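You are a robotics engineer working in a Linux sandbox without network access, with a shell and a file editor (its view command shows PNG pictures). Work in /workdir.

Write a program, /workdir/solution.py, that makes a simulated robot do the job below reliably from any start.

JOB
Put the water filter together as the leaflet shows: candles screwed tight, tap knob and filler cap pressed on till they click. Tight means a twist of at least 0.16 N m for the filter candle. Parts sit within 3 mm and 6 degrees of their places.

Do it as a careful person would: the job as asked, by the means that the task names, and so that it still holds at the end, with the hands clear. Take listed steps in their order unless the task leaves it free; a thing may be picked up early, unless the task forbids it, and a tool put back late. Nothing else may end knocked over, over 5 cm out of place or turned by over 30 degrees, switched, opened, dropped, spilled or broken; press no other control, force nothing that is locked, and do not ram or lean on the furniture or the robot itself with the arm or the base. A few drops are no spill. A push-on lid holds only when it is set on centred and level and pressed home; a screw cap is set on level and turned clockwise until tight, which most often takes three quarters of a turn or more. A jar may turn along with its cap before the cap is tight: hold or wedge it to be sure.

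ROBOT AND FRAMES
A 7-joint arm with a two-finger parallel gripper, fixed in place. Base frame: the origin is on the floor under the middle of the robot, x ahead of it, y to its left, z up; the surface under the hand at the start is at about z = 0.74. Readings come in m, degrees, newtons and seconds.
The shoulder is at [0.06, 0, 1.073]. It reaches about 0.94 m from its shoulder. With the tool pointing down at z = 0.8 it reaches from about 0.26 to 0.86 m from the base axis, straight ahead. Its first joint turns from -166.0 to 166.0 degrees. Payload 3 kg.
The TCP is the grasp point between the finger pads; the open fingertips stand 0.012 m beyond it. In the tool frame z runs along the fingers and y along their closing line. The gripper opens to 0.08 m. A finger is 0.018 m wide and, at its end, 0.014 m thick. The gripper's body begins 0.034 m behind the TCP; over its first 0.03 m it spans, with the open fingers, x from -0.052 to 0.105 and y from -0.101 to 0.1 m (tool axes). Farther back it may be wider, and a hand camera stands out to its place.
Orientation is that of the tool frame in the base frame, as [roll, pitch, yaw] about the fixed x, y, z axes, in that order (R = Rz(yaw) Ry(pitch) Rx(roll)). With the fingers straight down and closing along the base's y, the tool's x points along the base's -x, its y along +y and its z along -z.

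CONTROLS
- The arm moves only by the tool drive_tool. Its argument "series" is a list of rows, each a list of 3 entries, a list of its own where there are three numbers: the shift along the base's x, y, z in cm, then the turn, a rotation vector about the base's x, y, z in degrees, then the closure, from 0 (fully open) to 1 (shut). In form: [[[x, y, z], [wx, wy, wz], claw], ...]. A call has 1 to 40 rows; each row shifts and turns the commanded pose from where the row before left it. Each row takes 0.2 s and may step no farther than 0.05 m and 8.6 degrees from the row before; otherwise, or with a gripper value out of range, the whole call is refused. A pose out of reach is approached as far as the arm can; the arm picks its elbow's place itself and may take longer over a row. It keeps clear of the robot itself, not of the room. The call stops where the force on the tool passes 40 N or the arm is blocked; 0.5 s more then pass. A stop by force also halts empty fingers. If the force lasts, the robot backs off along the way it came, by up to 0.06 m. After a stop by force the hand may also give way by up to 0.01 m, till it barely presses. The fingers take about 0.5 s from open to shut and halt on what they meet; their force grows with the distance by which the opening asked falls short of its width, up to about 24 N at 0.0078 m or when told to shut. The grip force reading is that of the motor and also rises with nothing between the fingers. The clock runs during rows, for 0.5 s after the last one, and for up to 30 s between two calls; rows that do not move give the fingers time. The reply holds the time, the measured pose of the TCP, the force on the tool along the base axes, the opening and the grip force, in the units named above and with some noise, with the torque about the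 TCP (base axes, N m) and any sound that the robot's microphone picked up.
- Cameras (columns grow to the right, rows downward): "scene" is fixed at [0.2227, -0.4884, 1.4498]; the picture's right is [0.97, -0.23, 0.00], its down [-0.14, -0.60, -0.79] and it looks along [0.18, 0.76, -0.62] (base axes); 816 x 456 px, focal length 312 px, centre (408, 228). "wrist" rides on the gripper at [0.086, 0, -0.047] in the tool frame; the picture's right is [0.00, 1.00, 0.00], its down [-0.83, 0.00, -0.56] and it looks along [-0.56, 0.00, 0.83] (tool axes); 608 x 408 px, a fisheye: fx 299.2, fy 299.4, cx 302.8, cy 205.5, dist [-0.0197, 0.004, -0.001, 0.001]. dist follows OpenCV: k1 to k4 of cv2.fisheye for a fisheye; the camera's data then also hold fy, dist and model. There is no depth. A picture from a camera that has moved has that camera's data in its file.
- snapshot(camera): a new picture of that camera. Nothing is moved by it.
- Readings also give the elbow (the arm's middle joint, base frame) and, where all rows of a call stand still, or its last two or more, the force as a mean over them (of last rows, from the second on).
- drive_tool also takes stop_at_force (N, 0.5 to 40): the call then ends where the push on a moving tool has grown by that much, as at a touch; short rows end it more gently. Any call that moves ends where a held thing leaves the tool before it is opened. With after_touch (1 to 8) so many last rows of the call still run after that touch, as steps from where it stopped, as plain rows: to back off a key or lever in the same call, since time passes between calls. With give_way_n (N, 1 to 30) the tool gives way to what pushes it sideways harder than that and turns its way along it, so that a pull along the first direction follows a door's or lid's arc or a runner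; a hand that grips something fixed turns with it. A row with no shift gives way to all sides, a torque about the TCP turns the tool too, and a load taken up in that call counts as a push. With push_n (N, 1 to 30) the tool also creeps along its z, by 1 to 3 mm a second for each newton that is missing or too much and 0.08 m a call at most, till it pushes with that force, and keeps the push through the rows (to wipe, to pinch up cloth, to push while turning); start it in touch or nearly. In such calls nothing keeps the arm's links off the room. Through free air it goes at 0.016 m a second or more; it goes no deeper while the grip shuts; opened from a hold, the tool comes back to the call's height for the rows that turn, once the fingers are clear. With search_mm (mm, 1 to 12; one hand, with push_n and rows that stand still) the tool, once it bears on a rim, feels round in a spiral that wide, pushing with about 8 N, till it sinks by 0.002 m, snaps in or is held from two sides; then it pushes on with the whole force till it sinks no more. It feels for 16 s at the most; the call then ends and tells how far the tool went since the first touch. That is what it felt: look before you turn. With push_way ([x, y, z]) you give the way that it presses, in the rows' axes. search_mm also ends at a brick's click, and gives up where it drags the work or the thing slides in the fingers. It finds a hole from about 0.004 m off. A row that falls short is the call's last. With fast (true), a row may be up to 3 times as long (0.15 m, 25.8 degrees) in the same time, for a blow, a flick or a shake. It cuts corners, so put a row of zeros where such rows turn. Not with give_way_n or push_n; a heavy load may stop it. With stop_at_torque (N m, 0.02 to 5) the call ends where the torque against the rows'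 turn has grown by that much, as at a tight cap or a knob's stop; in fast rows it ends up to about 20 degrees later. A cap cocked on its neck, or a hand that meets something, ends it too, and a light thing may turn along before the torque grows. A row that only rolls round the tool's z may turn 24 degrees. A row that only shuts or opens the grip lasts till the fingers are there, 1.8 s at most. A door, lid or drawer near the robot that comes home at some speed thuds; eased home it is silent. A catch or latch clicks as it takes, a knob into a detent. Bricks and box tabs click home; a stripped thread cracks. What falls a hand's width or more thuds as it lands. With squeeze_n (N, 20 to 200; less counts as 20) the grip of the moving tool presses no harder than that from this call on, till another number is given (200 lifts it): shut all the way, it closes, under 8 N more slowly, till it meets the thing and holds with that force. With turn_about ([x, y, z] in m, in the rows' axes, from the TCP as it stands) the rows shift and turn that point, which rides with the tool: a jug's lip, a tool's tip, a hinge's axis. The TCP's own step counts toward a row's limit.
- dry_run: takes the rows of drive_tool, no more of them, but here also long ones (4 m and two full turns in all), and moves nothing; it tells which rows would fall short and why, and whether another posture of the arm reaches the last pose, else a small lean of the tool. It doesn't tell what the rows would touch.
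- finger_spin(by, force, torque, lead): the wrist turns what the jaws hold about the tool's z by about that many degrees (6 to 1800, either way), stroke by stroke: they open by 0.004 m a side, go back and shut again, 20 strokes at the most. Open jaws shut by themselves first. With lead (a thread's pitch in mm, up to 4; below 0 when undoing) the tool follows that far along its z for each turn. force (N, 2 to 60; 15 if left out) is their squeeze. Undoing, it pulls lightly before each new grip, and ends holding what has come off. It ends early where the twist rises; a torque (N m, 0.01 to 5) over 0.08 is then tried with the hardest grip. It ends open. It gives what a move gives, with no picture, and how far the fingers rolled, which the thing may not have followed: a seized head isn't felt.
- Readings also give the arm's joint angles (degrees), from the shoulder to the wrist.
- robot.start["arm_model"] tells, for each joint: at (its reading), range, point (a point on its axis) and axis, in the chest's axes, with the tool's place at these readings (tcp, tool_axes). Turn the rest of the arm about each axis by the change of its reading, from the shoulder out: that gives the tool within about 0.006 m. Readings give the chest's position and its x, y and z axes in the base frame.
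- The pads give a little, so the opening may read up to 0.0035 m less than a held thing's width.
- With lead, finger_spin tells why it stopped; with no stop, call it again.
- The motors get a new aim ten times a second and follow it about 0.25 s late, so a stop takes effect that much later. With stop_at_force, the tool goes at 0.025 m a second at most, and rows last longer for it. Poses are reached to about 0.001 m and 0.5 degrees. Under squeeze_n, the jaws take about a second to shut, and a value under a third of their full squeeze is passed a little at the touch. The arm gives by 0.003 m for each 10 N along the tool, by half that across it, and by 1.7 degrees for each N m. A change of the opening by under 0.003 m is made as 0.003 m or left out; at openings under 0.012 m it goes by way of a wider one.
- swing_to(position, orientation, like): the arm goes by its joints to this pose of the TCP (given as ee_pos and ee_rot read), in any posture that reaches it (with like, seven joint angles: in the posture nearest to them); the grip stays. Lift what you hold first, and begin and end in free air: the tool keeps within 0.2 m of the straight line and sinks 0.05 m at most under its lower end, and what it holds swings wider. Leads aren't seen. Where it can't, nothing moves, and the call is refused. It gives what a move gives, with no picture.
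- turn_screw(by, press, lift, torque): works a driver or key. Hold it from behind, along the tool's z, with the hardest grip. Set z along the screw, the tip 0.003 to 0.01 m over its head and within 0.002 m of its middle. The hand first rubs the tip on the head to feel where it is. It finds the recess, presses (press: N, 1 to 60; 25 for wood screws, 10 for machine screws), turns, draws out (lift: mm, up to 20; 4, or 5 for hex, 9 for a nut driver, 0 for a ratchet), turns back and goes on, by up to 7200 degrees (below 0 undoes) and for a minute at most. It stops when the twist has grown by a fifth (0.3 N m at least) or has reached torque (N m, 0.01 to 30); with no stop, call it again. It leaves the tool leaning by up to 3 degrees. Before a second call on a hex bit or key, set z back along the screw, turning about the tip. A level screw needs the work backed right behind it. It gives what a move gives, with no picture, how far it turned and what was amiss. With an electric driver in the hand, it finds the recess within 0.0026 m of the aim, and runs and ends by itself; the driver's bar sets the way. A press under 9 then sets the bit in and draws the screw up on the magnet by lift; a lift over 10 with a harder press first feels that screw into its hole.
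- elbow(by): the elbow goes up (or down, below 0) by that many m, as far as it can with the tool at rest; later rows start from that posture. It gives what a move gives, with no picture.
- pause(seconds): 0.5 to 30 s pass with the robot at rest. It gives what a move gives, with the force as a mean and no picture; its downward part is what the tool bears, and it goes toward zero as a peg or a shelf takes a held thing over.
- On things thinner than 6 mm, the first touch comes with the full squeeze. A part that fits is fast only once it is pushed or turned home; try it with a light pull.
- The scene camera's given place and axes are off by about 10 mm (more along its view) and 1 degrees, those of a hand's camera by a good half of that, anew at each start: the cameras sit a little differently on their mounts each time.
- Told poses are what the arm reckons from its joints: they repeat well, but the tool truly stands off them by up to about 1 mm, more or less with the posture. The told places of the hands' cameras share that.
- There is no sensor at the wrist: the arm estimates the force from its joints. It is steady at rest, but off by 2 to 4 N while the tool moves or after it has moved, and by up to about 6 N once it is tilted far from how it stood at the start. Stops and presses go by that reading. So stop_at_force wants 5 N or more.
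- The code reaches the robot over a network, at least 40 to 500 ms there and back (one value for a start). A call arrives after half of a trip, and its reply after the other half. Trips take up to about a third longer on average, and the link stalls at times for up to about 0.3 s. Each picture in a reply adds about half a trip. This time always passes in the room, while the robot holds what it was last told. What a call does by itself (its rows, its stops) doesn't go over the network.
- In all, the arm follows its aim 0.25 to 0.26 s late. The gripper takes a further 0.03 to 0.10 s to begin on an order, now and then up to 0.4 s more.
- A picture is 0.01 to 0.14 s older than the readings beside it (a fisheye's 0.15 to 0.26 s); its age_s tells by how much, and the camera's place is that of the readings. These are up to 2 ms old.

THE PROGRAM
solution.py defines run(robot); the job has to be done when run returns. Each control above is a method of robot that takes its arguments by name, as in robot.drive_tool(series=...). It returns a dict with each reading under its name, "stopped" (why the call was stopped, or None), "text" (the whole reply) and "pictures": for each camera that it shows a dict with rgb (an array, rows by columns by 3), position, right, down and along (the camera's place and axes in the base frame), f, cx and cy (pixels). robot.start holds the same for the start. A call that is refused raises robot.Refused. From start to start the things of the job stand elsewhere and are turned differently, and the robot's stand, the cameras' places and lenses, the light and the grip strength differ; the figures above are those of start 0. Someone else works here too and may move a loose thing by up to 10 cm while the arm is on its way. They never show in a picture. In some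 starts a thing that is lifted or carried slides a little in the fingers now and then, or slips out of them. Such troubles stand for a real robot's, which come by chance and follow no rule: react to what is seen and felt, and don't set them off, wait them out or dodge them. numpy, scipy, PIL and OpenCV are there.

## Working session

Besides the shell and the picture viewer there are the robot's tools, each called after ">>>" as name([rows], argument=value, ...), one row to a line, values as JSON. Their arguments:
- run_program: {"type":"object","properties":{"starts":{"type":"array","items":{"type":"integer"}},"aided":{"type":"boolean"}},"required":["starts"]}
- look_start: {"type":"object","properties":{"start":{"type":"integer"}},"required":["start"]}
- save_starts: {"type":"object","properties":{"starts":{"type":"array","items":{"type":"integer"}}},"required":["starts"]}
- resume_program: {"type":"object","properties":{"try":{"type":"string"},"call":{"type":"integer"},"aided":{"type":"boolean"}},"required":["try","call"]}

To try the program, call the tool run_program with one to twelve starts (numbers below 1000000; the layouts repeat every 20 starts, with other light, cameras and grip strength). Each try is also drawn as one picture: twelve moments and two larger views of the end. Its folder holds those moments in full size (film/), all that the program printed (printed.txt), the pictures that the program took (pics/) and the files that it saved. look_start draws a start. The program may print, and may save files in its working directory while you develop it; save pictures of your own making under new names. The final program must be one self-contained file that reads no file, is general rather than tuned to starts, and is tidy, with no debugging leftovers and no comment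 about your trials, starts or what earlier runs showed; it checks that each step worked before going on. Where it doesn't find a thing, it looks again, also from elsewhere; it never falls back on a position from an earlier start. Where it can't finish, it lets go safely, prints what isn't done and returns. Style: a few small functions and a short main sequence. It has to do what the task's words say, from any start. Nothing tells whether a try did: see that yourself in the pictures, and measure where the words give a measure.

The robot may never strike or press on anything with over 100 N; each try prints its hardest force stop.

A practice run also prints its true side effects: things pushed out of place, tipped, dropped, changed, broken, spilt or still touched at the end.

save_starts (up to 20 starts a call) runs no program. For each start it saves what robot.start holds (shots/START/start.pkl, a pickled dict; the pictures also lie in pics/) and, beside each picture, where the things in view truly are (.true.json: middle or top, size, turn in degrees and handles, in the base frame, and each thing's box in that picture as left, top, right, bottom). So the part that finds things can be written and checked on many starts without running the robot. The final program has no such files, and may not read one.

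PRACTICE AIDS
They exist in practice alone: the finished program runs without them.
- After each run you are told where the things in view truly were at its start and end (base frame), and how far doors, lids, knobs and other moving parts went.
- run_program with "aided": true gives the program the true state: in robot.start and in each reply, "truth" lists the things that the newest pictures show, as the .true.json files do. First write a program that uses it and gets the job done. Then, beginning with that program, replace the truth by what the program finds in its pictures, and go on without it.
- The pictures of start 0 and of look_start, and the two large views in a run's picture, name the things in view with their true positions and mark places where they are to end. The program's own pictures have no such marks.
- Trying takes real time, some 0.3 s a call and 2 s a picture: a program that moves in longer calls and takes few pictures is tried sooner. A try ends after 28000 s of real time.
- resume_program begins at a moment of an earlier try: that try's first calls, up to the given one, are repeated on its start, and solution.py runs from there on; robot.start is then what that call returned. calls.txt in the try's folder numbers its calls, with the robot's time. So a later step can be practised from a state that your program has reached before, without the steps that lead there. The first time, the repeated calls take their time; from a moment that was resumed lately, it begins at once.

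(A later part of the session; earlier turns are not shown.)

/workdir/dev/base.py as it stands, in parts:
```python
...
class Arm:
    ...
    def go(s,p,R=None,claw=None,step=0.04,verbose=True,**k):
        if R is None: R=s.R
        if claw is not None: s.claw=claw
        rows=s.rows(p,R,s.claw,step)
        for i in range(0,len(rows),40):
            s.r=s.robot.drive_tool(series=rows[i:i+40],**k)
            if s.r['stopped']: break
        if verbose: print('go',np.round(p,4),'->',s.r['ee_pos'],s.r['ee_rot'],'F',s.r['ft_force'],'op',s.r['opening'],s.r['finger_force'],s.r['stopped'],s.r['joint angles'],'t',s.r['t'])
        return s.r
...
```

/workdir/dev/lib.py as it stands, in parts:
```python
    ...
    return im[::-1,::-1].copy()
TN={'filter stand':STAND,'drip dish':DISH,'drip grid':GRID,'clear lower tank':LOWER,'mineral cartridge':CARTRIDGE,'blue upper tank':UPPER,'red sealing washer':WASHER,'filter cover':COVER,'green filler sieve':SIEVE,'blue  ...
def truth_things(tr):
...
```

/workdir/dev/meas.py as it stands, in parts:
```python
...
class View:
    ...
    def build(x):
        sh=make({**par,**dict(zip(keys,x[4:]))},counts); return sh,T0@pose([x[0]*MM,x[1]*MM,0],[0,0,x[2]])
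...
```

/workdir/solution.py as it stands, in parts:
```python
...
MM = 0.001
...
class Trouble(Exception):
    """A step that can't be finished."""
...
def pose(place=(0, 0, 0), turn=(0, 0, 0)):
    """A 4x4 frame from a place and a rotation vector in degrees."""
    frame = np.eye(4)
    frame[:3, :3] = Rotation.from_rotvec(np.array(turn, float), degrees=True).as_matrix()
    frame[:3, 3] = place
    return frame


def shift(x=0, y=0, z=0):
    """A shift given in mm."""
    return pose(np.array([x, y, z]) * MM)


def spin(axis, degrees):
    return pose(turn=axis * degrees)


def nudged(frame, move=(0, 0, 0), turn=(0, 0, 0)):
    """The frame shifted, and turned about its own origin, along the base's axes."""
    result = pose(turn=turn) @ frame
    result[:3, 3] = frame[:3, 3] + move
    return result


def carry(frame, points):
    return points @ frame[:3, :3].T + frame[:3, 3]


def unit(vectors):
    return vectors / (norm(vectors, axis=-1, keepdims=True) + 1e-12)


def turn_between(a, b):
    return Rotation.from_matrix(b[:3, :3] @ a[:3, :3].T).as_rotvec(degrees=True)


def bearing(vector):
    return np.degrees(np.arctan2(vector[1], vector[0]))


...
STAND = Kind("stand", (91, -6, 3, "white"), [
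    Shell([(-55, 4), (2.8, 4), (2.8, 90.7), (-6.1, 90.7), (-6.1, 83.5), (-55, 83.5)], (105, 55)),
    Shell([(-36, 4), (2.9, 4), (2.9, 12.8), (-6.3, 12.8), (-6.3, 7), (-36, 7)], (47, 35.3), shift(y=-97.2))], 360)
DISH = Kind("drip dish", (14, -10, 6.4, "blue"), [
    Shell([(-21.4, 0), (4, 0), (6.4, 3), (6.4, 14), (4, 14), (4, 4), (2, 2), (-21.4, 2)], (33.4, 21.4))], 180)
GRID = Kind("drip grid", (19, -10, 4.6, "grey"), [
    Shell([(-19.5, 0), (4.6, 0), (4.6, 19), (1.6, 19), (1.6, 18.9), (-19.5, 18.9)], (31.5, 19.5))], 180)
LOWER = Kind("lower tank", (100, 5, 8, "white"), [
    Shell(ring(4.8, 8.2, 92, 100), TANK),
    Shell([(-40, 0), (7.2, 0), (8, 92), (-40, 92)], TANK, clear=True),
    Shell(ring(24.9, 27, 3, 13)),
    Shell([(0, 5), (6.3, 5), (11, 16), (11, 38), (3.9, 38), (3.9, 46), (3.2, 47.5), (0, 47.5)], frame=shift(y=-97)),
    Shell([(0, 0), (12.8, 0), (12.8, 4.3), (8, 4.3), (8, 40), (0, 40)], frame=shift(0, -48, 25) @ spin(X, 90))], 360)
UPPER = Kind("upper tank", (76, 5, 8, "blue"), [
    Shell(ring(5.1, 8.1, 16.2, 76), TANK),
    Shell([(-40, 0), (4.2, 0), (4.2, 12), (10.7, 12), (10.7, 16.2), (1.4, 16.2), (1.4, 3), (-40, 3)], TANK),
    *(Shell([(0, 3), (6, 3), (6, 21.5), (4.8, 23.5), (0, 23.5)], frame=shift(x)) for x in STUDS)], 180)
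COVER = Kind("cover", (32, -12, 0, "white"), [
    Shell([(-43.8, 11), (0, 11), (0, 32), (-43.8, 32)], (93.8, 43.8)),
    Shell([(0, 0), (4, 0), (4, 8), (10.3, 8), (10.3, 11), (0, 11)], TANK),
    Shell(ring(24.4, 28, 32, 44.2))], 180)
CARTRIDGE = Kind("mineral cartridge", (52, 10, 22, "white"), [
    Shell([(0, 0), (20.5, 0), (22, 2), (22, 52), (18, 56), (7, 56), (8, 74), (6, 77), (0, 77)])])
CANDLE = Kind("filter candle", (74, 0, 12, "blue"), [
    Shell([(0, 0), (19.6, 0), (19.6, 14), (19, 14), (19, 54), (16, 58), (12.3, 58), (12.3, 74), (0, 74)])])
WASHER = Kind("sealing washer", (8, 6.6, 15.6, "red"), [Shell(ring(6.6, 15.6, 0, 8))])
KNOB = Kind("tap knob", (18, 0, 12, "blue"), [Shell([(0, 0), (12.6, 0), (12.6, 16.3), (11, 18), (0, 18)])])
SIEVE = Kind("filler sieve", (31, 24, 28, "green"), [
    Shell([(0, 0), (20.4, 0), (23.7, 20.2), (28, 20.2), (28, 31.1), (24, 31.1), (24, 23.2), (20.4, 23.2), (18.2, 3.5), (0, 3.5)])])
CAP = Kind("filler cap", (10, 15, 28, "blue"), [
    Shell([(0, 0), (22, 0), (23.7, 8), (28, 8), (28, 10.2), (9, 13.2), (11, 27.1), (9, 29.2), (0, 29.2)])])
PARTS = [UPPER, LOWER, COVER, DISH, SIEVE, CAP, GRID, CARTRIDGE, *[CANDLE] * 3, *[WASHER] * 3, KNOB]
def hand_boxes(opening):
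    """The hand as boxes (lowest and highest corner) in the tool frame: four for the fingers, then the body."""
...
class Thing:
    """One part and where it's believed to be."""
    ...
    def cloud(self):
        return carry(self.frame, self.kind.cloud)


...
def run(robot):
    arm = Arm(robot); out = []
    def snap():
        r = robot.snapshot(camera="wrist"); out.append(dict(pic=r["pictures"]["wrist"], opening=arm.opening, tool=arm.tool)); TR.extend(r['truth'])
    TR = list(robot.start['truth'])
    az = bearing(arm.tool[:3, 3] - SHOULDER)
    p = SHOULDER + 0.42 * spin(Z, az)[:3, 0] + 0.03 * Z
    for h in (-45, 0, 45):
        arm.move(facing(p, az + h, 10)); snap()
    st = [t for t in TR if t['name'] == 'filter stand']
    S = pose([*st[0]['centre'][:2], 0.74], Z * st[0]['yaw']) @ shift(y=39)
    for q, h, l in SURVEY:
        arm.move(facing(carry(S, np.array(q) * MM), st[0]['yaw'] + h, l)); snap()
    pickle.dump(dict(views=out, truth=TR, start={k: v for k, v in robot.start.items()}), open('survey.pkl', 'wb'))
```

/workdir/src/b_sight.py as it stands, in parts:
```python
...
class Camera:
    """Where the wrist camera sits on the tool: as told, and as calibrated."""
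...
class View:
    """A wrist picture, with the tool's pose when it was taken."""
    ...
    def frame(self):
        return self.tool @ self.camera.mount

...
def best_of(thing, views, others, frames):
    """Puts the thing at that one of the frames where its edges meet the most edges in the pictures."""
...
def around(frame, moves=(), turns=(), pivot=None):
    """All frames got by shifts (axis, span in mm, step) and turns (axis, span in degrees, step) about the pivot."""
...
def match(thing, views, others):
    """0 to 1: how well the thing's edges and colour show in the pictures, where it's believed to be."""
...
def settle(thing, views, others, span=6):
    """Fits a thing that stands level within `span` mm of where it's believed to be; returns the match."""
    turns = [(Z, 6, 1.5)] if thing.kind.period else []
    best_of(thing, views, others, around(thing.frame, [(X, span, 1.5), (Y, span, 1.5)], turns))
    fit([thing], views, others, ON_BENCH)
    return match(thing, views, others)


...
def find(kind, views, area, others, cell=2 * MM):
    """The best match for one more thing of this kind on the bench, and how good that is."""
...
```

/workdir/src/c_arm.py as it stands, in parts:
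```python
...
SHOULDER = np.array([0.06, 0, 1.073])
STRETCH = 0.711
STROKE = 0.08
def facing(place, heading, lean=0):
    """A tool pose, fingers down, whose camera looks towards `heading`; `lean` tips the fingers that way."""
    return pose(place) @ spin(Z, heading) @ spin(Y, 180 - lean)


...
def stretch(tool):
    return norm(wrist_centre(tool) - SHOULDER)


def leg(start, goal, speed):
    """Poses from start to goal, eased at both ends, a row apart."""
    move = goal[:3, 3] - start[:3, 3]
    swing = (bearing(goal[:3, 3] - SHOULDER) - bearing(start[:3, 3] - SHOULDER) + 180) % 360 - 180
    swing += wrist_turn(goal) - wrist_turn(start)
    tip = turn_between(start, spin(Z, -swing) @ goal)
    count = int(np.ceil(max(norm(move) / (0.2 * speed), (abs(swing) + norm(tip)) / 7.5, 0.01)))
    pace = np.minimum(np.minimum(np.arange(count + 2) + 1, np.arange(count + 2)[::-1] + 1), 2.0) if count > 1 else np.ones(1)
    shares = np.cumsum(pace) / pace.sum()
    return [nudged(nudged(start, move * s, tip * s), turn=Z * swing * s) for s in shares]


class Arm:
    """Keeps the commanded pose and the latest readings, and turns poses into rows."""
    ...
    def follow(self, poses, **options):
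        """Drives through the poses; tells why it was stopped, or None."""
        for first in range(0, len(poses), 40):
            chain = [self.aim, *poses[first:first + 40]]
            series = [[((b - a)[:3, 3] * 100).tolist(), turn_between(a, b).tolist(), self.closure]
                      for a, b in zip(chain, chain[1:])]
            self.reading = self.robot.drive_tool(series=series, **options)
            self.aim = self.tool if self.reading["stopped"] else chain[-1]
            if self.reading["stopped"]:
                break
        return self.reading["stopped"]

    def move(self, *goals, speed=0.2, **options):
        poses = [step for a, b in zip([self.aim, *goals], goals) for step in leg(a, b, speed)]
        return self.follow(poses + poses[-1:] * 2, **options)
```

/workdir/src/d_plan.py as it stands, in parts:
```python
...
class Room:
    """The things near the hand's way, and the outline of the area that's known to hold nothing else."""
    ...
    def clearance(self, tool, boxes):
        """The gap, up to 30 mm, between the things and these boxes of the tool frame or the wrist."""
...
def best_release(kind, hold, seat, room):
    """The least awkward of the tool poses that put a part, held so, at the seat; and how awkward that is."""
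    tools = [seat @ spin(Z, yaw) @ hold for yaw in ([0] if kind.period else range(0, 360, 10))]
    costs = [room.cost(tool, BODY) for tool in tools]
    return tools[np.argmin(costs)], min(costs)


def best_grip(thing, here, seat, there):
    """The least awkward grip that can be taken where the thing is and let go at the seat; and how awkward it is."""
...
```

```bash
cd /workdir; python3 - <<'E'
s=open('src/c_arm.py').read()
a=s.index('    def move(self')
s=s[:a]+'''    def move(self, *goals, speed=0.2, **options):
        poses = [step for a, b in zip([self.aim, *goals], goals) for step in leg(a, b, speed)]
        return self.follow(poses + poses[-1:] * 2, **options)

    def rise(self, height, **options):
        return self.move(within_reach(nudged(self.aim, Z * height)), speed=0.1, **options)

    def creep(self, goal, force=6):
        """Moves slowly, and stops at a touch."""
        return self.move(goal, speed=0.025, stop_at_force=force)

    def trim(self, goal):
        """Takes out what the last move missed."""
        for _ in range(3):
            miss, twist = goal[:3, 3] - self.tool[:3, 3], turn_between(self.tool, goal)
            if norm(miss) < 0.3 * MM and norm(twist) < 0.25 or norm(miss) > 4 * MM:
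                return
            self.follow([nudged(self.aim, 0.8 * miss, 0.8 * twist)] * 2)

    def jaws(self, opening):
        self.closure = 1 - min(opening / STROKE, 1)
        return self.follow([self.aim] * 3)
'''
s=s.replace('''def leg(start''','''def within_reach(tool):
    while stretch(tool) > STRETCH:
        tool = nudged(tool, 2 * MM * unit((SHOULDER - tool[:3, 3]) * [1, 1, 0]))
    return tool


def leg(start''')
open('src/c_arm.py','w').write(s)
E
cat > src/e_job.py <<'E'


# ---------------------------------------------------------------- the bench: what stands where

BENCH = 0.74
SURVEY = [((-210, -40, 270), 100, 0), ((-130, -60, 250), 5, -12), ((0, -170, 290), 90, 10),
          ((140, -110, 260), 175, 0), ((230, -130, 250), 90, -12), ((220, -130, 230), 20, 12)]
IN_HAND = np.array([3, 3, 3, 4, 4, 4])
JUST_GRIPPED = np.array([3, 3, 0.03, 0.1, 0.1, 3])


def calibrate(stand, views):
    """Finds the camera's mount from where each picture alone shows the stand."""
    for span, step in (27, 3), (9, 1.5):
        rows, misses = [np.diag([0, 0, 0.1, 0, 0, 0])], [np.zeros(6)]
        for view in views:
            seen = Thing(STAND, stand.frame)
            best_of(seen, [view], [], around(seen.frame, [(axis, span, step) for axis in (X, Y, Z)]))
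            fit([seen], [view], [], np.array([20, 20, 20, 0.5, 0.5, 3]), (6, 4, 3))
            weight = match(seen, [view], []) ** 2
            rows.append(weight * np.c_[np.eye(3), -view.frame[:3, :3]])
            misses.append(weight * (seen.place - stand.place))
        change = np.linalg.lstsq(np.vstack(rows), np.concatenate(misses), rcond=None)[0]
        stand.frame = nudged(stand.frame, change[:3])
        views[0].camera.mount = views[0].camera.mount @ pose(change[3:])
        fit([stand], views, [], ON_BENCH, (6, 4, 3, 2), calibrate=True)


class Job:
    def __init__(self, robot):
        self.robot, self.arm = robot, Arm(robot)
        self.camera = Camera(self.arm.tool, robot.start["pictures"]["wrist"])
        self.built, self.loose, self.outline = [], [], None
        self.held, self.hold = None, None

    @property
    def things(self):
        return self.built + self.loose

    def look(self):
        return View(self.camera, self.robot.snapshot(camera="wrist")["pictures"]["wrist"], self.arm.opening)

    def look_from(self, tool):
        self.arm.move(tool)
        return self.look()

    def room(self, thing, *frames):
        return Room([other for other in self.things if other is not thing], self.outline, *(frame[:3, 3] for frame in frames))

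    def find_stand(self):
        start = bearing(self.arm.tool[:3, 3] - SHOULDER)
        for ahead in start, start - 45, start + 45:
            place = SHOULDER + 0.42 * spin(Z, ahead)[:3, 0] + 0.03 * Z
            views = [self.look_from(facing(place, ahead + turn, 10)) for turn in (-45, 0, 45)]
            area = pose([*SHOULDER[:2], BENCH], Z * (ahead - 90)) @ shift(y=550), 1.6, 0.8
            stand, found = find(STAND, views, area, [], 4 * MM)
            if found > 0.35:
                return stand
        raise Trouble("the stand isn't in sight")

    def survey(self):
        stand = self.find_stand()
        yaw = bearing(stand.frame[:3, 0])
        views = [self.look_from(facing(carry(stand.frame, np.array(place) * MM), yaw + heading, lean))
                 for place, heading, lean in SURVEY]
        calibrate(stand, views)
        self.built = [stand]
        for kind in PARTS:
            thing, found = find(kind, views, (stand.frame @ shift(20, -20), 1.0, 0.56), self.things)
            if found < 0.45:
                raise Trouble(f"no {kind.name} is in sight")
            self.loose.append(thing)
        fit(self.things, views, self.things, ON_BENCH, (3, 2, 1.5, 1.5), calibrate=True)
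        self.outline = cv2.convexHull(np.float32(np.vstack([SHOULDER, *(thing.cloud() for thing in self.things)])[:, :2]))

    def travel(self, goal):
        """Goes to the pose, over all that's in the way."""
        start, boxes = self.arm.aim, hand_boxes(max(self.arm.opening, STROKE * (1 - self.arm.closure)))
        if self.held:
            load = carry(self.hold, self.held.kind.cloud)
            boxes = np.vstack([boxes, [[load.min(0), load.max(0)]]])
        room = self.room(self.held, start, goal)
        for height in np.arange(max(start[2, 3], goal[2, 3]), 1.25, 0.015):
            route = [within_reach(nudged(end, Z * (height - end[2, 3]))) for end in (start, goal)]
            if all(room.clearance(tool, boxes) > 0.02 for tool in leg(*route, 0.1)):
                break
        return self.arm.move(*route, within_reach(goal))

    def pick(self, thing, grip):
        self.arm.closure = 1 - grip.opening / STROKE
        self.travel(nudged(thing.frame @ grip.entry, Z * 0.075))
        found = settle(thing, [self.look()], self.things)
        note("hover", thing, found)
        goal = thing.frame @ grip.entry
        self.arm.creep(nudged(goal, Z * 0.002))
        self.arm.trim(goal)
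        self.arm.jaws(0)
        view = self.look()
        thing.frame = goal @ inv(grip.tool)
        note("before", thing, match(thing, [view], self.things))
        fit([thing], [view], self.things, JUST_GRIPPED if np.allclose(grip.entry, grip.tool) else IN_HAND)
        note("gripped", thing, match(thing, [view], self.things))
        self.held, self.hold = thing, inv(view.tool) @ thing.frame
        fit([thing], [view], self.things, IN_HAND)
        note("free", thing, match(thing, [view], self.things))
        self.arm.rise(0.03)

    def put(self, step, base):
        thing = self.held
        seat = nudged(base.frame @ step.seat, Z * step.drop)
        goal = best_release(thing.kind, inv(self.hold), seat, self.room(thing, seat))[0]
        self.travel(nudged(goal, Z * (step.depth - step.drop + 0.012)))
        view = self.look()
        thing.frame = view.tool @ self.hold
        note("carried", thing, match(thing, [view], self.things))
        fit([thing], [view], self.things, IN_HAND)
        note("free", thing, match(thing, [view], self.things))
        if thing.kind in (LOWER, UPPER, DISH):
            self.hold = inv(view.tool) @ thing.frame
        note("base0", base, match(base, [view], self.things))
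        fit([base], [view], self.things, ON_BENCH / 20)
        note("base1", base, match(base, [view], self.things))
        seat = nudged(base.frame @ step.seat, Z * step.drop)
        if not thing.kind.period:
            seat = seat @ spin(Z, bearing(thing.frame[:3, 0]) - bearing(seat[:3, 0]))
        goal = seat @ inv(self.hold)
        entry = nudged(goal, Z * (step.depth - step.drop + 0.002))
        self.arm.creep(entry)
        self.arm.trim(entry)
        self.arm.creep(nudged(self.arm.aim, -Z * (step.depth - step.drop + 0.005 + step.push * 0.0003)), step.push)
        thing.frame = self.arm.tool @ self.hold
        note("in %s" % ((thing.place - seat[:3, 3]) / MM).round(1), thing, 0)
        if thing.kind is CANDLE:
            self.screw()
        self.arm.jaws(self.arm.opening + 0.012)
        self.held = None
        self.arm.rise(0.05)
        view = self.look()
        thing.frame = nudged(seat, -Z * step.drop)
        note("seat", thing, match(thing, [view], self.things))
        fit([thing], [view], self.things, ON_BENCH / 20)
        note("seated", thing, match(thing, [view], self.things))

    def screw(self):
        self.arm.reading = self.robot.finger_spin(by=720, force=24, torque=0.2, lead=3)
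        self.arm.aim = self.arm.tool

    def assemble(self, step):
        base = next(thing for thing in self.built if thing.kind is step.base)
        seat = nudged(base.frame @ step.seat, Z * step.drop)
        choices = [(*best_grip(thing, self.room(thing, thing.frame), seat, self.room(thing, seat)), thing)
                   for thing in self.loose if thing.kind is step.kind]
        grip, cost, thing = min(choices, key=lambda choice: choice[1])
        if grip is None:
            raise Trouble("no grip")
        self.pick(thing, grip)
        self.put(step, base)
        self.loose.remove(thing)
        self.built.append(thing)
E
cat > dev/debug.py <<'E'


# ======== development only
import pickle, os, time, re
CFG = {}
exec(open('/workdir/dev/cfg.py').read(), CFG)
KINDS = {k.name: k for k in [STAND, *PARTS]}
TN = {'filter stand': STAND, 'drip dish': DISH, 'drip grid': GRID, 'clear lower tank': LOWER, 'mineral cartridge': CARTRIDGE, 'blue upper tank': UPPER, 'red sealing washer': WASHER, 'filter cover': COVER, 'green filler sieve': SIEVE, 'blue tap knob': KNOB, 'filter candle': CANDLE, 'blue filler cap': CAP}
LOG = []; DEV = dict(n=0, truth=[], job=None, views=[])
def log(*a):
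    LOG.append(' '.join(str(x) for x in a)); open('log.txt', 'a').write(LOG[-1] + '\n')
def note(tag, thing, m):
    job = DEV['job']; S = job.built[0].frame if job.built else np.eye(4); S = DEV.setdefault('S', S) if job.built else S
    L = inv(S) @ thing.frame; H = inv(job.arm.tool) @ thing.frame; e = ''
    c = [t for t in DEV['truth'] if TN.get(t['name']) is thing.kind]
    if c:
        mid = carry(thing.frame, (thing.kind.cloud.min(0) + thing.kind.cloud.max(0)) / 2)
        t = min(c, key=lambda t: norm(t['centre'] - mid)); e = 'err %s tilt %s' % (((mid - t['centre']) / MM).round(1), t['tilt'])
    log('   .', tag, thing.kind.name.split()[-1], 'm%.2f' % m, 'S', (L[:3, 3] / MM).round(1), 'up', np.degrees(L[:2, 2]).round(1), 'yaw %.1f' % bearing(L[:3, 0]), 'H', (H[:3, 3] / MM).round(1), e)
class Spy:
    def __init__(self, robot): self._r = robot; self.start = robot.start; self.Refused = robot.Refused
    def __getattr__(self, name):
        def call(**k):
            r = getattr(self._r, name)(**k); DEV['n'] += 1
            if r.get('truth'): DEV['truth'] = r['truth']
            if name == 'snapshot':
                job = DEV['job']; p = r['pictures'][k['camera']]; DEV['v'] = DEV.get('v', 0) + 1
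                pickle.dump(dict(pic=p, opening=job.arm.opening, truth=r.get('truth'), state=dump(job)), open('v%03d.pkl' % DEV['n'], 'wb'))
                log('#%d' % DEV['n'], 'snapshot'); return r
            o = {a: b for a, b in k.items() if a != 'series'}
            extra = [l for l in r['text'].split('\n') if not re.match(r'(t|ee_pos|ee_rot|ft_force|wrist_torque|opening|finger_force|joint angles|elbow|chest|joints allow|truth)', l) and l.strip()]
            miss = ''
            if name == 'drive_tool' and 'ee_pos' in r:
                miss = 'rows %d' % len(k['series'])
            log('#%d' % DEV['n'], name, o, miss, *(['t%.0f' % r['t'], 'p', r['ee_pos'], 'F', r['ft_force'], 'T', r['wrist_torque'], 'o%.1f' % (r['opening'] * 1000), 'q', np.round(r['joint angles']).astype(int)] if 'ee_pos' in r else []), '|'.join(extra)[:400])
            return r
        return call
def dump(job):
    d = {k: v for k, v in vars(job).items() if k not in ('robot', 'arm', 'camera', 'built', 'loose', 'held')}
    return dict(d=d, told=job.camera.told, mount=job.camera.mount, aim=job.arm.aim, closure=job.arm.closure, n=DEV['n'], S=DEV.get('S'),
                built=[(t.kind.name, t.frame) for t in job.built], loose=[(t.kind.name, t.frame) for t in job.loose], held=job.loose.index(job.held) if job.held in job.loose else None)
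def restore(robot, s):
    job = Job.__new__(Job); job.robot = robot; job.arm = Arm.__new__(Arm); job.arm.robot = robot; job.arm.reading = robot.start; job.arm.aim = s['aim']; job.arm.closure = s['closure']
    job.camera = Camera.__new__(Camera); job.camera.told = s['told']; job.camera.mount = s['mount']; vars(job).update(s['d'])
    job.built = [Thing(KINDS[n], f) for n, f in s['built']]; job.loose = [Thing(KINDS[n], f) for n, f in s['loose']]; job.held = None if s['held'] is None else job.loose[s['held']]
    DEV['n'] = s['n']; DEV['S'] = s['S']
    return job
def checkpoint(job, k):
    job.arm.follow([job.arm.aim]); pickle.dump(dump(job), open('state%d.pkl' % k, 'wb')); log('=== checkpoint', k, 'call', DEV['n'], 'cpu %.0f' % time.process_time())
def run(robot):
    np.set_printoptions(suppress=True, linewidth=200); robot = Spy(robot)
    if CFG.get('RESUME'):
        job = DEV['job'] = restore(robot, pickle.load(open('/workdir/runs/%s/state%d.pkl' % CFG['RESUME'], 'rb'))); first = CFG['RESUME'][1]
    else:
        job = DEV['job'] = Job(robot); job.survey(); first = 0
        d = inv(job.camera.told) @ job.camera.mount; log('mount', (d[:3, 3] / MM).round(2), turn_between(np.eye(4), d).round(2), 'z %.4f' % job.built[0].place[2])
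    if CFG.get('TEST'):
        return exec(open(CFG['TEST']).read(), globals() | dict(job=job, robot=robot, arm=job.arm))
    for k in range(first, CFG.get('LAST', len(STEPS))):
        checkpoint(job, k)
        job.assemble(STEPS[k])
    checkpoint(job, k + 1)
E
cat > build.sh <<'E'
#!/bin/bash
# ./build.sh        final program;   ./build.sh dev "cfg lines"   with the development harness
cd /workdir; cat src/*.py > solution.py
if [ "$1" = dev ]; then cat dev/debug.py >> solution.py; echo -e "$2" > dev/cfg.py; fi
python3 -m py_compile solution.py; rm -rf __pycache__
E
chmod +x build.sh; ./build.sh dev "LAST=3"
```

```text
(no output)
```

>>> run_program(starts=[0], aided=true)

```text
start 0: the program ran to its end; ended at 171 s after 79 calls; force stops 0; side effects: none; picture: runs/008_start0/film.png
truly, at the start (base frame, m): drip dish middle [0.324, 0.45, 0.747], turned -34.0 degrees; drip grid middle [0.429, 0.383, 0.749], turned -34.0 degrees; clear lower tank middle [0.231, 0.699, 0.79], turned -44.0 degrees; mineral cartridge middle [0.292, 0.549, 0.778], turned -42.0 degrees; blue upper tank middle [0.393, 0.799, 0.778], turned -66.0 degrees; red sealing washer middle [0.55, 0.358, 0.744], turned -12.0 degrees; red sealing washer middle [0.605, 0.31, 0.744], turned -53.0 degrees; red sealing washer middle [0.643, 0.27, 0.744], turned -40.0 degrees; filter cover middle [0.758, 0.42, 0.762], turned -54.0 degrees; green filler sieve middle [0.484, 0.293, 0.755], turned -56.0 degrees; blue tap knob middle [0.654, 0.199, 0.749], turned -48.0 degrees; filter candle middle [0.602, 0.422, 0.777], turned -52.0 degrees; filter candle middle [0.662, 0.335, 0.777], turned -54.0 degrees; filter candle middle [0.725, 0.255, 0.777], turned -61.0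 degrees; blue filler cap middle [0.561, 0.223, 0.754], turned -45.0 degrees; filter stand middle [0.488, 0.545, 0.785], turned -45.0 degrees
truly, at the end (base frame, m): drip dish middle [0.446, 0.503, 0.754], turned -45.0 degrees; drip grid middle [0.446, 0.502, 0.76], turned -45.0 degrees; clear lower tank middle [0.494, 0.55, 0.874], turned -45.0 degrees; mineral cartridge middle [0.292, 0.549, 0.778], turned -42.0 degrees; blue upper tank middle [0.393, 0.799, 0.778], turned -66.0 degrees; red sealing washer middle [0.55, 0.358, 0.744], turned -12.0 degrees; red sealing washer middle [0.605, 0.31, 0.744], turned -53.0 degrees; red sealing washer middle [0.643, 0.27, 0.744], turned -40.0 degrees; filter cover middle [0.758, 0.42, 0.762], turned -54.0 degrees; green filler sieve middle [0.484, 0.293, 0.755], turned -56.0 degrees; blue tap knob middle [0.654, 0.199, 0.749], turned -48.0 degrees; filter candle middle [0.602, 0.422, 0.777], turned -52.0 degrees; filter candle middle [0.662, 0.335, 0.777], turned -54.0 degrees; filter candle middle [0.725, 0.255, 0.777], turned -61.0 degrees; blue filler cap middle [0.561, 0.223, 0.754], turned -45.0 degrees; filter stand middle [0.488, 0.545, 0.785], turned -45.0 degrees
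```

```bash
cd /workdir/runs/008_start0; ls; cut -c1-260 log.txt; head -20 calls.txt | cut -c1-150
```

```text
calls.txt
film
film.png
log.txt
pics
printed.txt
solution.py
state0.pkl
state1.pkl
state2.pkl
state3.pkl
v002.pkl
v004.pkl
v006.pkl
v008.pkl
v010.pkl
v012.pkl
v014.pkl
v016.pkl
v018.pkl
v021.pkl
v027.pkl
v030.pkl
v038.pkl
v041.pkl
v047.pkl
v050.pkl
v058.pkl
v061.pkl
v067.pkl
v070.pkl
v078.pkl
#1 drive_tool {} rows 7 t2 p [0.2966, 0.3467, 1.1029] F [-0.7, 1.9, -2.2] T [-0.19, 0.0, -0.08] o79.9 q [ 56 -28   2 144  -7  57  51] mean force: [-0.72, 1.15, -1.8]
#2 snapshot
#3 drive_tool {} rows 11 t6 p [0.2966, 0.3474, 1.1027] F [1.3, 0.0, 0.4] T [-0.13, 0.09, -0.07] o79.9 q [ 66 -30 -10 146  -6  54   5] mean force: [1.12, -0.02, 0.23]
#4 snapshot
#5 drive_tool {} rows 11 t10 p [0.2962, 0.3472, 1.1025] F [-0.6, 0.9, 0.0] T [-0.08, -0.11, 0.02] o79.9 q [ 78 -30 -23 144  -5  57 -41] mean force: [-0.58, 0.9, -0.12]
#6 snapshot
#7 drive_tool {} rows 14 t15 p [0.3511, 0.7031, 1.0097] F [0.2, 0.0, -0.9] T [0.0, 0.08, -0.05] o79.9 q [ 78  46 -17  61  12  75   8] mean force: [0.17, 0.08, -0.65]
#8 snapshot
#9 drive_tool {} rows 19 t20 p [0.3931, 0.632, 0.9897] F [0.8, 1.1, -0.7] T [-0.04, 0.03, 0.1] o79.9 q [ 82  36 -29  84  31  66  85] mean force: [0.63, 1.05, -0.63]
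#10 snapshot
#11 drive_tool {} rows 19 t26 p [0.4043, 0.4617, 1.0301] F [-0.4, 0.8, -1.8] T [-0.07, 0.09, -0.34] o79.9 q [ 82   3 -29 124   0  43  10] mean force: [-0.14, 0.9, -1.46]
#12 snapshot
#13 drive_tool {} rows 17 t31 p [0.5447, 0.4035, 1.0005] F [-0.2, 0.2, -2.2] T [0.03, 0.15, -0.09] o79.9 q [ 65  20 -28 105  11  58 -96] mean force: [-0.1, 0.49, -1.82]
#14 snapshot
#15 drive_tool {} rows 17 t36 p [0.5935, 0.3249, 0.9907] F [1.1, -0.2, -0.9] T [0.02, 0.19, 0.05] o79.9 q [ 66  30 -41  95  16  74 -23] mean force: [0.67, 0.13, -1.09]
#16 snapshot
#17 drive_tool {} rows 17 t40 p [0.5864, 0.3318, 0.9712] F [0.1, -0.3, -0.5] T [0.12, -0.03, -0.01] o79.9 q [ 89  30 -59 114  21  46  46] mean force: [0.15, -0.44, -0.41]
#18 snapshot
mount [ 1.18 -6.35  3.47] [ 0.63  0.58 -0.25] z 0.7398
#19 drive_tool {} rows 1 t58 p [0.5864, 0.3318, 0.9712] F [0.0, -0.3, -0.3] T [0.11, -0.05, -0.01] o79.9 q [ 89  30 -59 114  21  46  46] mean force: [0.03, -0.34, -0.38]
=== checkpoint 0 call 19 cpu 18
#20 drive_tool {} rows 22 t64 p [0.2836, 0.4615, 0.8359] F [0.2, -0.8, -2.3] T [0.23, -0.2, -0.08] o13.9 q [103  22 -32 140  38  13 -19] mean force: [0.1, -0.62, -1.94]
#21 snapshot
   . hover dish m0.72 S [ -49.5 -222.    -0. ] up [ 0. -0.] yaw 11.0 H [  7.9 -39.2  96.5] err [-1.2 -0.7 -0.2] tilt 0
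#22 drive_tool {'stop_at_force': 6} rows 19 t70 p [0.2838, 0.4615, 0.7628] F [-0.7, 0.4, -0.5] T [0.06, -0.14, -0.07] o13.9 q [ 88  32 -15 134  52   5 -32] mean force: [-0.72, 0.52, -0.57]
#23 drive_tool {} rows 2 t71 p [0.284, 0.4613, 0.7604] F [-0.2, 0.1, -0.2] T [-0.07, 0.08, -0.18] o13.9 q [ 88  32 -14 134  53   5 -32] 
#24 drive_tool {} rows 2 t72 p [0.284, 0.4613, 0.7604] F [-0.1, 0.2, -0.3] T [-0.07, 0.09, -0.18] o13.9 q [ 88  32 -14 134  53   5 -32] 
#25 drive_tool {} rows 2 t73 p [0.2851, 0.4611, 0.7596] F [0.8, 0.4, -0.3] T [-0.11, 0.19, -0.04] o13.9 q [ 86  32 -13 134  54   4 -33] 
#26 drive_tool {} rows 3 t75 p [0.2852, 0.462, 0.7595] F [0.5, 0.1, 0.0] T [0.01, 0.07, -0.06] o2.2 q [ 86  33 -13 134  54   4 -33] mean force: [0.56, 0.16, -0.05]
#27 snapshot
   . before dish m0.46 S [ -49.5 -222.    -0. ] up [ 0. -0.] yaw 11.0 H [ -6.3 -38.3  21.4] err [-1.2 -0.7 -0.2] tilt 0
   . gripped dish m0.67 S [ -49.3 -220.2   -0. ] up [-0. -0.] yaw 9.5 H [ -8.  -38.8  21.8] err [ 0.2  0.5 -0.2] tilt 0
   . free dish m0.78 S [ -49.  -220.7    0.4] up [ 0.  -0.4] yaw 9.0 H [ -7.5 -38.9  21.2] err [-0.  -0.1  0.2] tilt 0
#28 drive_tool {} rows 6 t78 p [0.2843, 0.4618, 0.7894] F [0.5, 0.2, -1.9] T [0.08, 0.12, -0.13] o2.2 q [ 92  28 -20 137  48   7 -28] mean force: [0.53, 0.2, -1.8]
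#29 drive_tool {} rows 18 t82 p [0.4088, 0.5197, 0.7859] F [0.4, 0.6, -1.6] T [-0.01, -0.12, -0.18] o2.2 q [ 88  42 -29 114  46  21 -21] mean force: [0.45, 0.8, -1.48]
#30 snapshot
   . carried dish m0.53 S [ -0.3 -97.9  26.3] up [0.1 0. ] yaw 0.1 H [ -8.1 -38.6  21.9] err [0.3 0.2 0. ] tilt 1
   . free dish m0.65 S [ -0.3 -98.3  26.3] up [ 0.9 -0.5] yaw 0.9 H [ -7.8 -38.6  21.7] err [ 0.1 -0.2  0.1] tilt 1
   . base0 stand m0.00 S [0. 0. 0.] up [-0. -0.] yaw -0.0 H [-98.2 -41.2  68.4] err [-0.6 -1.2  2.1] tilt 0
   . base1 stand m0.00 S [-0.4  0.1  0. ] up [-0. -0.] yaw 0.1 H [-98.3 -40.8  68.4] err [-0.9 -0.9  2.1] tilt 0
#31 drive_tool {'stop_at_force': 6} rows 7 t85 p [0.4089, 0.5216, 0.7748] F [0.3, 0.0, -1.8] T [0.07, -0.12, -0.15] o2.2 q [ 89  44 -30 113  45  22 -18] mean force: [0.3, 0.09, -1.67]
#32 drive_tool {} rows 2 t87 p [0.4088, 0.5217, 0.7748] F [0.3, 0.0, -1.8] T [0.07, -0.13, -0.14] o2.2 q [ 89  44 -30 113  45  22 -18] 
#33 drive_tool {} rows 2 t88 p [0.4098, 0.5213, 0.7738] F [-1.1, 1.2, -1.6] T [-0.09, -0.12, -0.19] o2.2 q [ 88  44 -29 113  45  21 -18] 
#34 drive_tool {} rows 2 t89 p [0.4098, 0.5213, 0.7738] F [-1.1, 1.3, -1.5] T [-0.09, -0.13, -0.18] o2.2 q [ 88  44 -29 113  45  21 -18] 
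#35 drive_tool {'stop_at_force': 5} rows 7 t91 p [0.4106, 0.5215, 0.7694] F [0.6, 1.2, -1.0] T [0.04, 0.09, -0.15] o2.2 q [ 88  45 -28 113  46  20 -19] stopped in row 4: the force on the tool changed by as much as was asked; the commanded pose now lies on the 
   . in [1.2 0.2 3.1] dish m0.00 S [  0.4 -96.1  10.1] up [ 0.2 -0.3] yaw -0.0 H [ -8.1 -38.8  21.9] err [ 0.1 -0.  -0.1] tilt 0
#36 drive_tool {} rows 3 t93 p [0.4094, 0.5209, 0.7694] F [1.5, 0.3, -1.9] T [0.02, 0.17, -0.11] o14.1 q [ 88  45 -28 113  46  20 -19] mean force: [1.26, 0.38, -1.66]
#37 drive_tool {} rows 7 t95 p [0.4097, 0.5208, 0.8196] F [-0.1, 0.0, -2.7] T [0.1, -0.09, -0.24] o14.1 q [ 91  39 -33 116  41  24 -16] mean force: [-0.24, -0.03, -2.7]
#38 snapshot
   . seat dish m0.40 S [ -0.3 -97.1   7. ] up [-0. -0.] yaw 0.1 H [  2.8 -37.9  74.1] err [-1.1 -0.2 -0.2] tilt 0
   . seated dish m0.54 S [  0.2 -97.1   7. ] up [0. 0.] yaw -0.2 H [  2.8 -38.4  74.1] err [-0.7 -0.6 -0.2] tilt 0
#39 drive_tool {} rows 1 t97 p [0.4097, 0.5208, 0.8195] F [-0.1, -0.1, -2.8] T [0.1, -0.11, -0.22] o14.1 q [ 91  39 -33 116  41  24 -16] mean force: [-0.15, -0.05, -2.7]
=== checkpoint 1 call 39 cpu 19
#40 drive_tool {} rows 10 t100 p [0.4193, 0.3693, 0.8406] F [-0.6, 0.2, -0.3] T [0.17, -0.06, -0.05] o79.7 q [ 86  22 -36 138  40  20 -40] mean force: [-0.23, 0.72, -0.56]
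#41 snapshot
   . hover grid m0.87 S [  72.6 -195.    -0. ] up [ 0. -0.] yaw 10.7 H [  0.7   0.3 102. ] err [-0.9 -1.   0.3] tilt 0
#42 drive_tool {'stop_at_force': 6} rows 19 t105 p [0.4194, 0.3697, 0.7665] F [-0.5, 0.9, -0.8] T [0.1, -0.04, -0.04] o79.7 q [ 73  32 -20 133  54  13 -52] mean force: [-0.18, 0.84, -0.84]
#43 drive_tool {} rows 2 t107 p [0.4197, 0.3708, 0.7666] F [0.7, 0.2, -1.1] T [-0.04, -0.04, -0.1] o79.7 q [ 73  32 -20 133  54  13 -52] 
#44 drive_tool {} rows 2 t108 p [0.4209, 0.3704, 0.7654] F [-0.8, 0.7, -0.9] T [-0.02, -0.07, -0.15] o79.7 q [ 73  32 -20 132  54  13 -51] 
#45 drive_tool {} rows 2 t109 p [0.42, 0.3705, 0.7653] F [0.4, 0.6, -0.5] T [0.0, 0.02, -0.14] o79.7 q [ 73  32 -20 132  54  13 -51] 
#46 drive_tool {} rows 3 t111 p [0.42, 0.3705, 0.7651] F [-0.3, 0.6, -0.1] T [0.06, 0.0, -0.3] o71.5 q [ 73  32 -20 132  54  13 -52] mean force: [-0.2, 0.61, -0.15]
#47 snapshot
   . before grid m0.51 S [  72.6 -195.    -0. ] up [ 0. -0.] yaw 10.7 H [-10.   -0.3  27.2] err [-0.9 -1.  -0.7] tilt 0
   . gripped grid m0.68 S [  72.  -193.9    0. ] up [-0. -0.] yaw 10.6 H [-11.2   0.   27.4] err [-0.5  0.2 -0.7] tilt 0
   . free grid m0.74 S [  72.4 -195.     0.3] up [0.1 0.3] yaw 10.8 H [-10.1  -0.1  26.9] err [-0.9 -0.8 -0.4] tilt 0
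#48 drive_tool {} rows 6 t114 p [0.42, 0.3701, 0.7957] F [0.0, -0.8, -1.4] T [0.06, 0.08, -0.11] o71.5 q [ 78  28 -26 135  50  16 -48] mean force: [-0.06, -0.72, -1.31]
#49 drive_tool {} rows 16 t118 p [0.4335, 0.4896, 0.798] F [0.0, -0.2, -1.9] T [-0.06, 0.08, -0.05] o71.5 q [ 85  40 -31 116  41  25 -20] mean force: [0.12, -0.44, -2.0]
#50 snapshot
   . carried grid m0.67 S [  0.4 -99.7  32.7] up [-0.2 -0. ] yaw 0.2 H [-11.4  -0.3  27.6] err [-0.4  0.5 -0. ] tilt 0
   . free grid m0.72 S [   0.6 -101.    33. ] up [-0.1  0.2] yaw 0.4 H [-10.1  -0.4  27.1] err [-1.2 -0.5  0.3] tilt 0
   . base0 dish m0.49 S [  0.2 -97.1   7. ] up [0. 0.] yaw -0.2 H [-9.8 -0.1 53.4] err [-0.7 -0.6 -0.2] tilt 0
   . base1 dish m0.52 S [  0.2 -97.2   7. ] up [0. 0.] yaw -0.1 H [-9.7 -0.  53.4] err [-0.9 -0.6 -0.2] tilt 0
#51 drive_tool {'stop_at_force': 6} rows 7 t121 p [0.434, 0.4903, 0.7873] F [0.1, 0.2, 0.1] T [0.07, 0.1, 0.02] o71.5 q [ 85  42 -30 115  43  25 -21] mean force: [0.08, 0.32, -0.17]
#52 drive_tool {} rows 2 t122 p [0.435, 0.4905, 0.7886] F [0.6, 0.3, -1.2] T [0.11, 0.28, 0.05] o71.5 q [ 85  41 -30 115  43  25 -21] 
#53 drive_tool {} rows 2 t123 p [0.4353, 0.4911, 0.7881] F [0.2, -0.3, -0.5] T [0.12, 0.11, -0.12] o71.5 q [ 85  42 -30 114  43  26 -21] 
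#54 drive_tool {} rows 2 t125 p [0.4345, 0.4914, 0.7882] F [0.4, 0.1, 0.2] T [0.15, 0.13, -0.05] o71.5 q [ 85  42 -30 115  43  25 -20] 
#55 drive_tool {'stop_at_force': 5} rows 8 t127 p [0.4349, 0.4915, 0.7761] F [0.3, 0.1, 0.5] T [0.07, 0.17, -0.08] o71.5 q [ 84  43 -29 114  44  24 -21] stopped in row 6: the force on the tool changed by as much as was asked; the commanded pose now lies on the
   . in [0.  0.6 1.6] grid m0.00 S [ -0.2 -96.8  10.6] up [-0.1 -0.2] yaw -0.1 H [-11.8   0.1  27.9] err [ 0.1  0.9 -0.1] tilt 0
#56 drive_tool {} rows 3 t128 p [0.4348, 0.4915, 0.7761] F [0.1, 0.1, -0.8] T [0.09, 0.15, -0.08] o79.9 q [ 84  43 -29 114  44  24 -21] mean force: [0.19, 0.1, -0.68]
#57 drive_tool {} rows 7 t131 p [0.4345, 0.4913, 0.826] F [1.0, -0.4, -1.1] T [0.16, 0.08, -0.29] o79.9 q [ 88  37 -34 116  38  28 -18] mean force: [0.98, -0.29, -1.08]
#58 snapshot
   . seat grid m0.19 S [  0.2 -97.2   9. ] up [0. 0.] yaw -0.1 H [-3.7 -0.5 78.8] err [ 0.1  0.4 -1.7] tilt 0
   . seated grid m0.49 S [  1.  -95.9   9. ] up [-0. -0.] yaw 0.0 H [-4.9 -1.4 79. ] err [ 1.7  0.7 -1.7] tilt 0
#59 drive_tool {} rows 1 t132 p [0.4345, 0.4913, 0.8259] F [1.0, -0.4, -1.1] T [0.16, 0.08, -0.28] o79.9 q [ 88  37 -34 116  38  28 -18] mean force: [0.99, -0.36, -1.14]
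=== checkpoint 2 call 59 cpu 19
#60 drive_tool {} rows 23 t138 p [0.2188, 0.6864, 0.8991] F [0.3, -0.1, -1.0] T [0.18, 0.03, 0.05] o26.7 q [ 92  40 -19  88  15  54 -67] mean force: [0.46, -0.09, -0.93]
#61 snapshot
   . hover tank m0.85 S [-290.4  -81.9    0. ] up [ 0. -0.] yaw 0.7 H [  0.7 -46.7 159.2] err [-0.2 -1.5 -0.2] tilt 0
#62 drive_tool {'stop_at_force': 6} rows 19 t144 p [0.2188, 0.6862, 0.825] F [0.5, 0.3, -0.8] T [0.01, -0.01, -0.07] o26.7 q [ 91  47 -18  88  17  48 -68] mean force: [0.51, 0.3, -0.89]
#63 drive_tool {} rows 2 t145 p [0.2185, 0.685, 0.8242] F [0.3, 0.3, -0.3] T [0.06, 0.02, -0.06] o26.7 q [ 91  47 -18  88  17  48 -68] 
#64 drive_tool {} rows 2 t146 p [0.2192, 0.6861, 0.824] F [-0.3, 0.0, -1.0] T [-0.04, 0.0, -0.01] o26.7 q [ 91  47 -18  89  17  47 -68] 
#65 drive_tool {} rows 2 t147 p [0.2189, 0.6849, 0.8237] F [-0.1, 0.9, -2.0] T [0.0, 0.1, 0.0] o26.7 q [ 91  47 -18  88  17  48 -68] 
#66 drive_tool {} rows 3 t149 p [0.219, 0.685, 0.8238] F [0.0, 0.6, -1.9] T [0.12, 0.11, 0.08] o2.9 q [ 91  47 -18  88  17  48 -68] mean force: [-0.04, 0.62, -1.83]
#67 snapshot
   . before tank m0.42 S [-290.4  -81.9    0. ] up [ 0. -0.] yaw 0.7 H [ -0.4 -47.1  83.9] err [ 0.8 -0.5 -0.2] tilt 0
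   . gripped tank m0.76 S [-290.8  -82.8    0. ] up [-0. -0.] yaw 0.8 H [ -0.8 -46.3  83.9] err [-0.1 -0.9 -0.2] tilt 0
   . free tank m0.80 S [-290.5  -82.9    0.3] up [-0.3 -0. ] yaw 0.8 H [ -0.5 -46.2  83.6] err [-0.1 -1.   0.1] tilt 0
#68 drive_tool {} rows 6 t152 p [0.2192, 0.6852, 0.8535] F [-0.2, 0.5, -3.9] T [-0.12, 0.07, -0.17] o2.9 q [ 91  44 -18  89  16  50 -68] mean force: [-0.12, 0.37, -3.81]
#69 drive_tool {} rows 18 t156 p [0.4831, 0.5372, 0.9263] F [-0.1, 0.4, -3.7] T [-0.21, 0.01, -0.09] o2.9 q [ 72  35 -24  94  16  55 -93] mean force: [-0.19, 0.43, -3.55]
#70 snapshot
   . carried tank m0.74 S [  0.8  -0.3 102.7] up [-0.1  0.1] yaw 0.1 H [ -1.  -46.5  83.7] err [-0.9 -0.6 -0.5] tilt 0
   . free tank m0.77 S [  1.2  -0.6 102.9] up [-0.4  0.2] yaw 0.2 H [ -0.7 -46.2  83.5] err [-1.  -0.8 -0.2] tilt 0
   . base0 stand m0.66 S [-0.4  0.1  0. ] up [-0. -0.] yaw 0.1 H [ -2.6 -47.2 186.3] err [-0.9 -0.9  2.1] tilt 0
   . base1 stand m0.67 S [-0.4 -0.1  0. ] up [-0. -0.] yaw 0.1 H [ -2.6 -47.1 186.3] err [-0.9 -1.   2.1] tilt 0
#71 drive_tool {'stop_at_force': 6} rows 7 t159 p [0.4826, 0.5372, 0.9164] F [-1.0, 0.0, -2.8] T [-0.03, -0.07, -0.06] o2.9 q [ 73  36 -25  94  18  54 -94] mean force: [-0.87, -0.08, -2.88]
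#72 drive_tool {} rows 2 t161 p [0.4826, 0.5372, 0.9164] F [-1.1, 0.0, -2.8] T [-0.05, -0.06, -0.08] o2.9 q [ 73  36 -25  94  18  54 -94] 
#73 drive_tool {} rows 2 t162 p [0.4838, 0.5382, 0.9174] F [-0.8, 0.0, -3.6] T [0.02, -0.11, -0.13] o2.9 q [ 73  36 -25  94  18  54 -94] 
#74 drive_tool {} rows 2 t163 p [0.4835, 0.537, 0.9175] F [-0.1, 0.4, -4.4] T [-0.02, 0.04, 0.03] o2.9 q [ 73  36 -25  94  18  54 -94] 
#75 drive_tool {'stop_at_force': 5} rows 7 t165 p [0.4828, 0.5373, 0.908] F [0.0, 0.4, -1.8] T [-0.25, 0.12, -0.07] o2.9 q [ 72  36 -24  94  18  53 -94] stopped in row 5: the force on the tool changed by as much as was asked; the commanded pose now lies on the
   . in [-0.3  0.3  0.9] tank m0.00 S [-0.8 -0.1 84.4] up [ 0.1 -0. ] yaw 0.2 H [ -1.6 -46.4  83.9] err [-0.8  0.5  0.1] tilt 0
#76 drive_tool {} rows 3 t167 p [0.4828, 0.5373, 0.908] F [-0.2, 0.5, -0.5] T [-0.17, 0.05, -0.06] o14.8 q [ 72  36 -24  94  18  53 -94] mean force: [-0.09, 0.44, -0.75]
#77 drive_tool {} rows 7 t169 p [0.4827, 0.537, 0.9575] F [0.6, 0.0, -2.0] T [-0.18, -0.02, -0.08] o14.8 q [ 72  32 -25  93  16  58 -92] mean force: [0.44, 0.11, -1.88]
#78 snapshot
   . seat tank m0.55 S [-0.4 -0.1 83.5] up [-0. -0.] yaw 0.1 H [ -1.1 -46.6 134.3] err [-0.6  0.3 -0.7] tilt 0
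   . seated tank m0.70 S [ 0.4 -0.4 83.5] up [-0. -0.] yaw 0.1 H [ -0.3 -46.3 134.3] err [-0.3 -0.5 -0.7] tilt 0
#79 drive_tool {} rows 1 t171 p [0.4828, 0.537, 0.9575] F [0.6, 0.0, -1.9] T [-0.17, 0.0, -0.1] o14.8 q [ 72  32 -25  93  16  58 -92] mean force: [0.59, -0.07, -1.89]
=== checkpoint 3 call 79 cpu 20
1 2.1 s drive_tool
2 2.5 s snapshot
3 5.9 s drive_tool
4 6.3 s snapshot
5 9.6 s drive_tool
6 10.0 s snapshot
7 15.0 s drive_tool
8 15.4 s snapshot
9 20.4 s drive_tool
10 20.8 s snapshot
11 25.7 s drive_tool
12 26.1 s snapshot
13 30.6 s drive_tool
14 31.0 s snapshot
15 35.5 s drive_tool
16 35.9 s snapshot
17 40.5 s drive_tool
18 40.9 s snapshot
19 58.2 s drive_tool
20 64.2 s drive_tool
```

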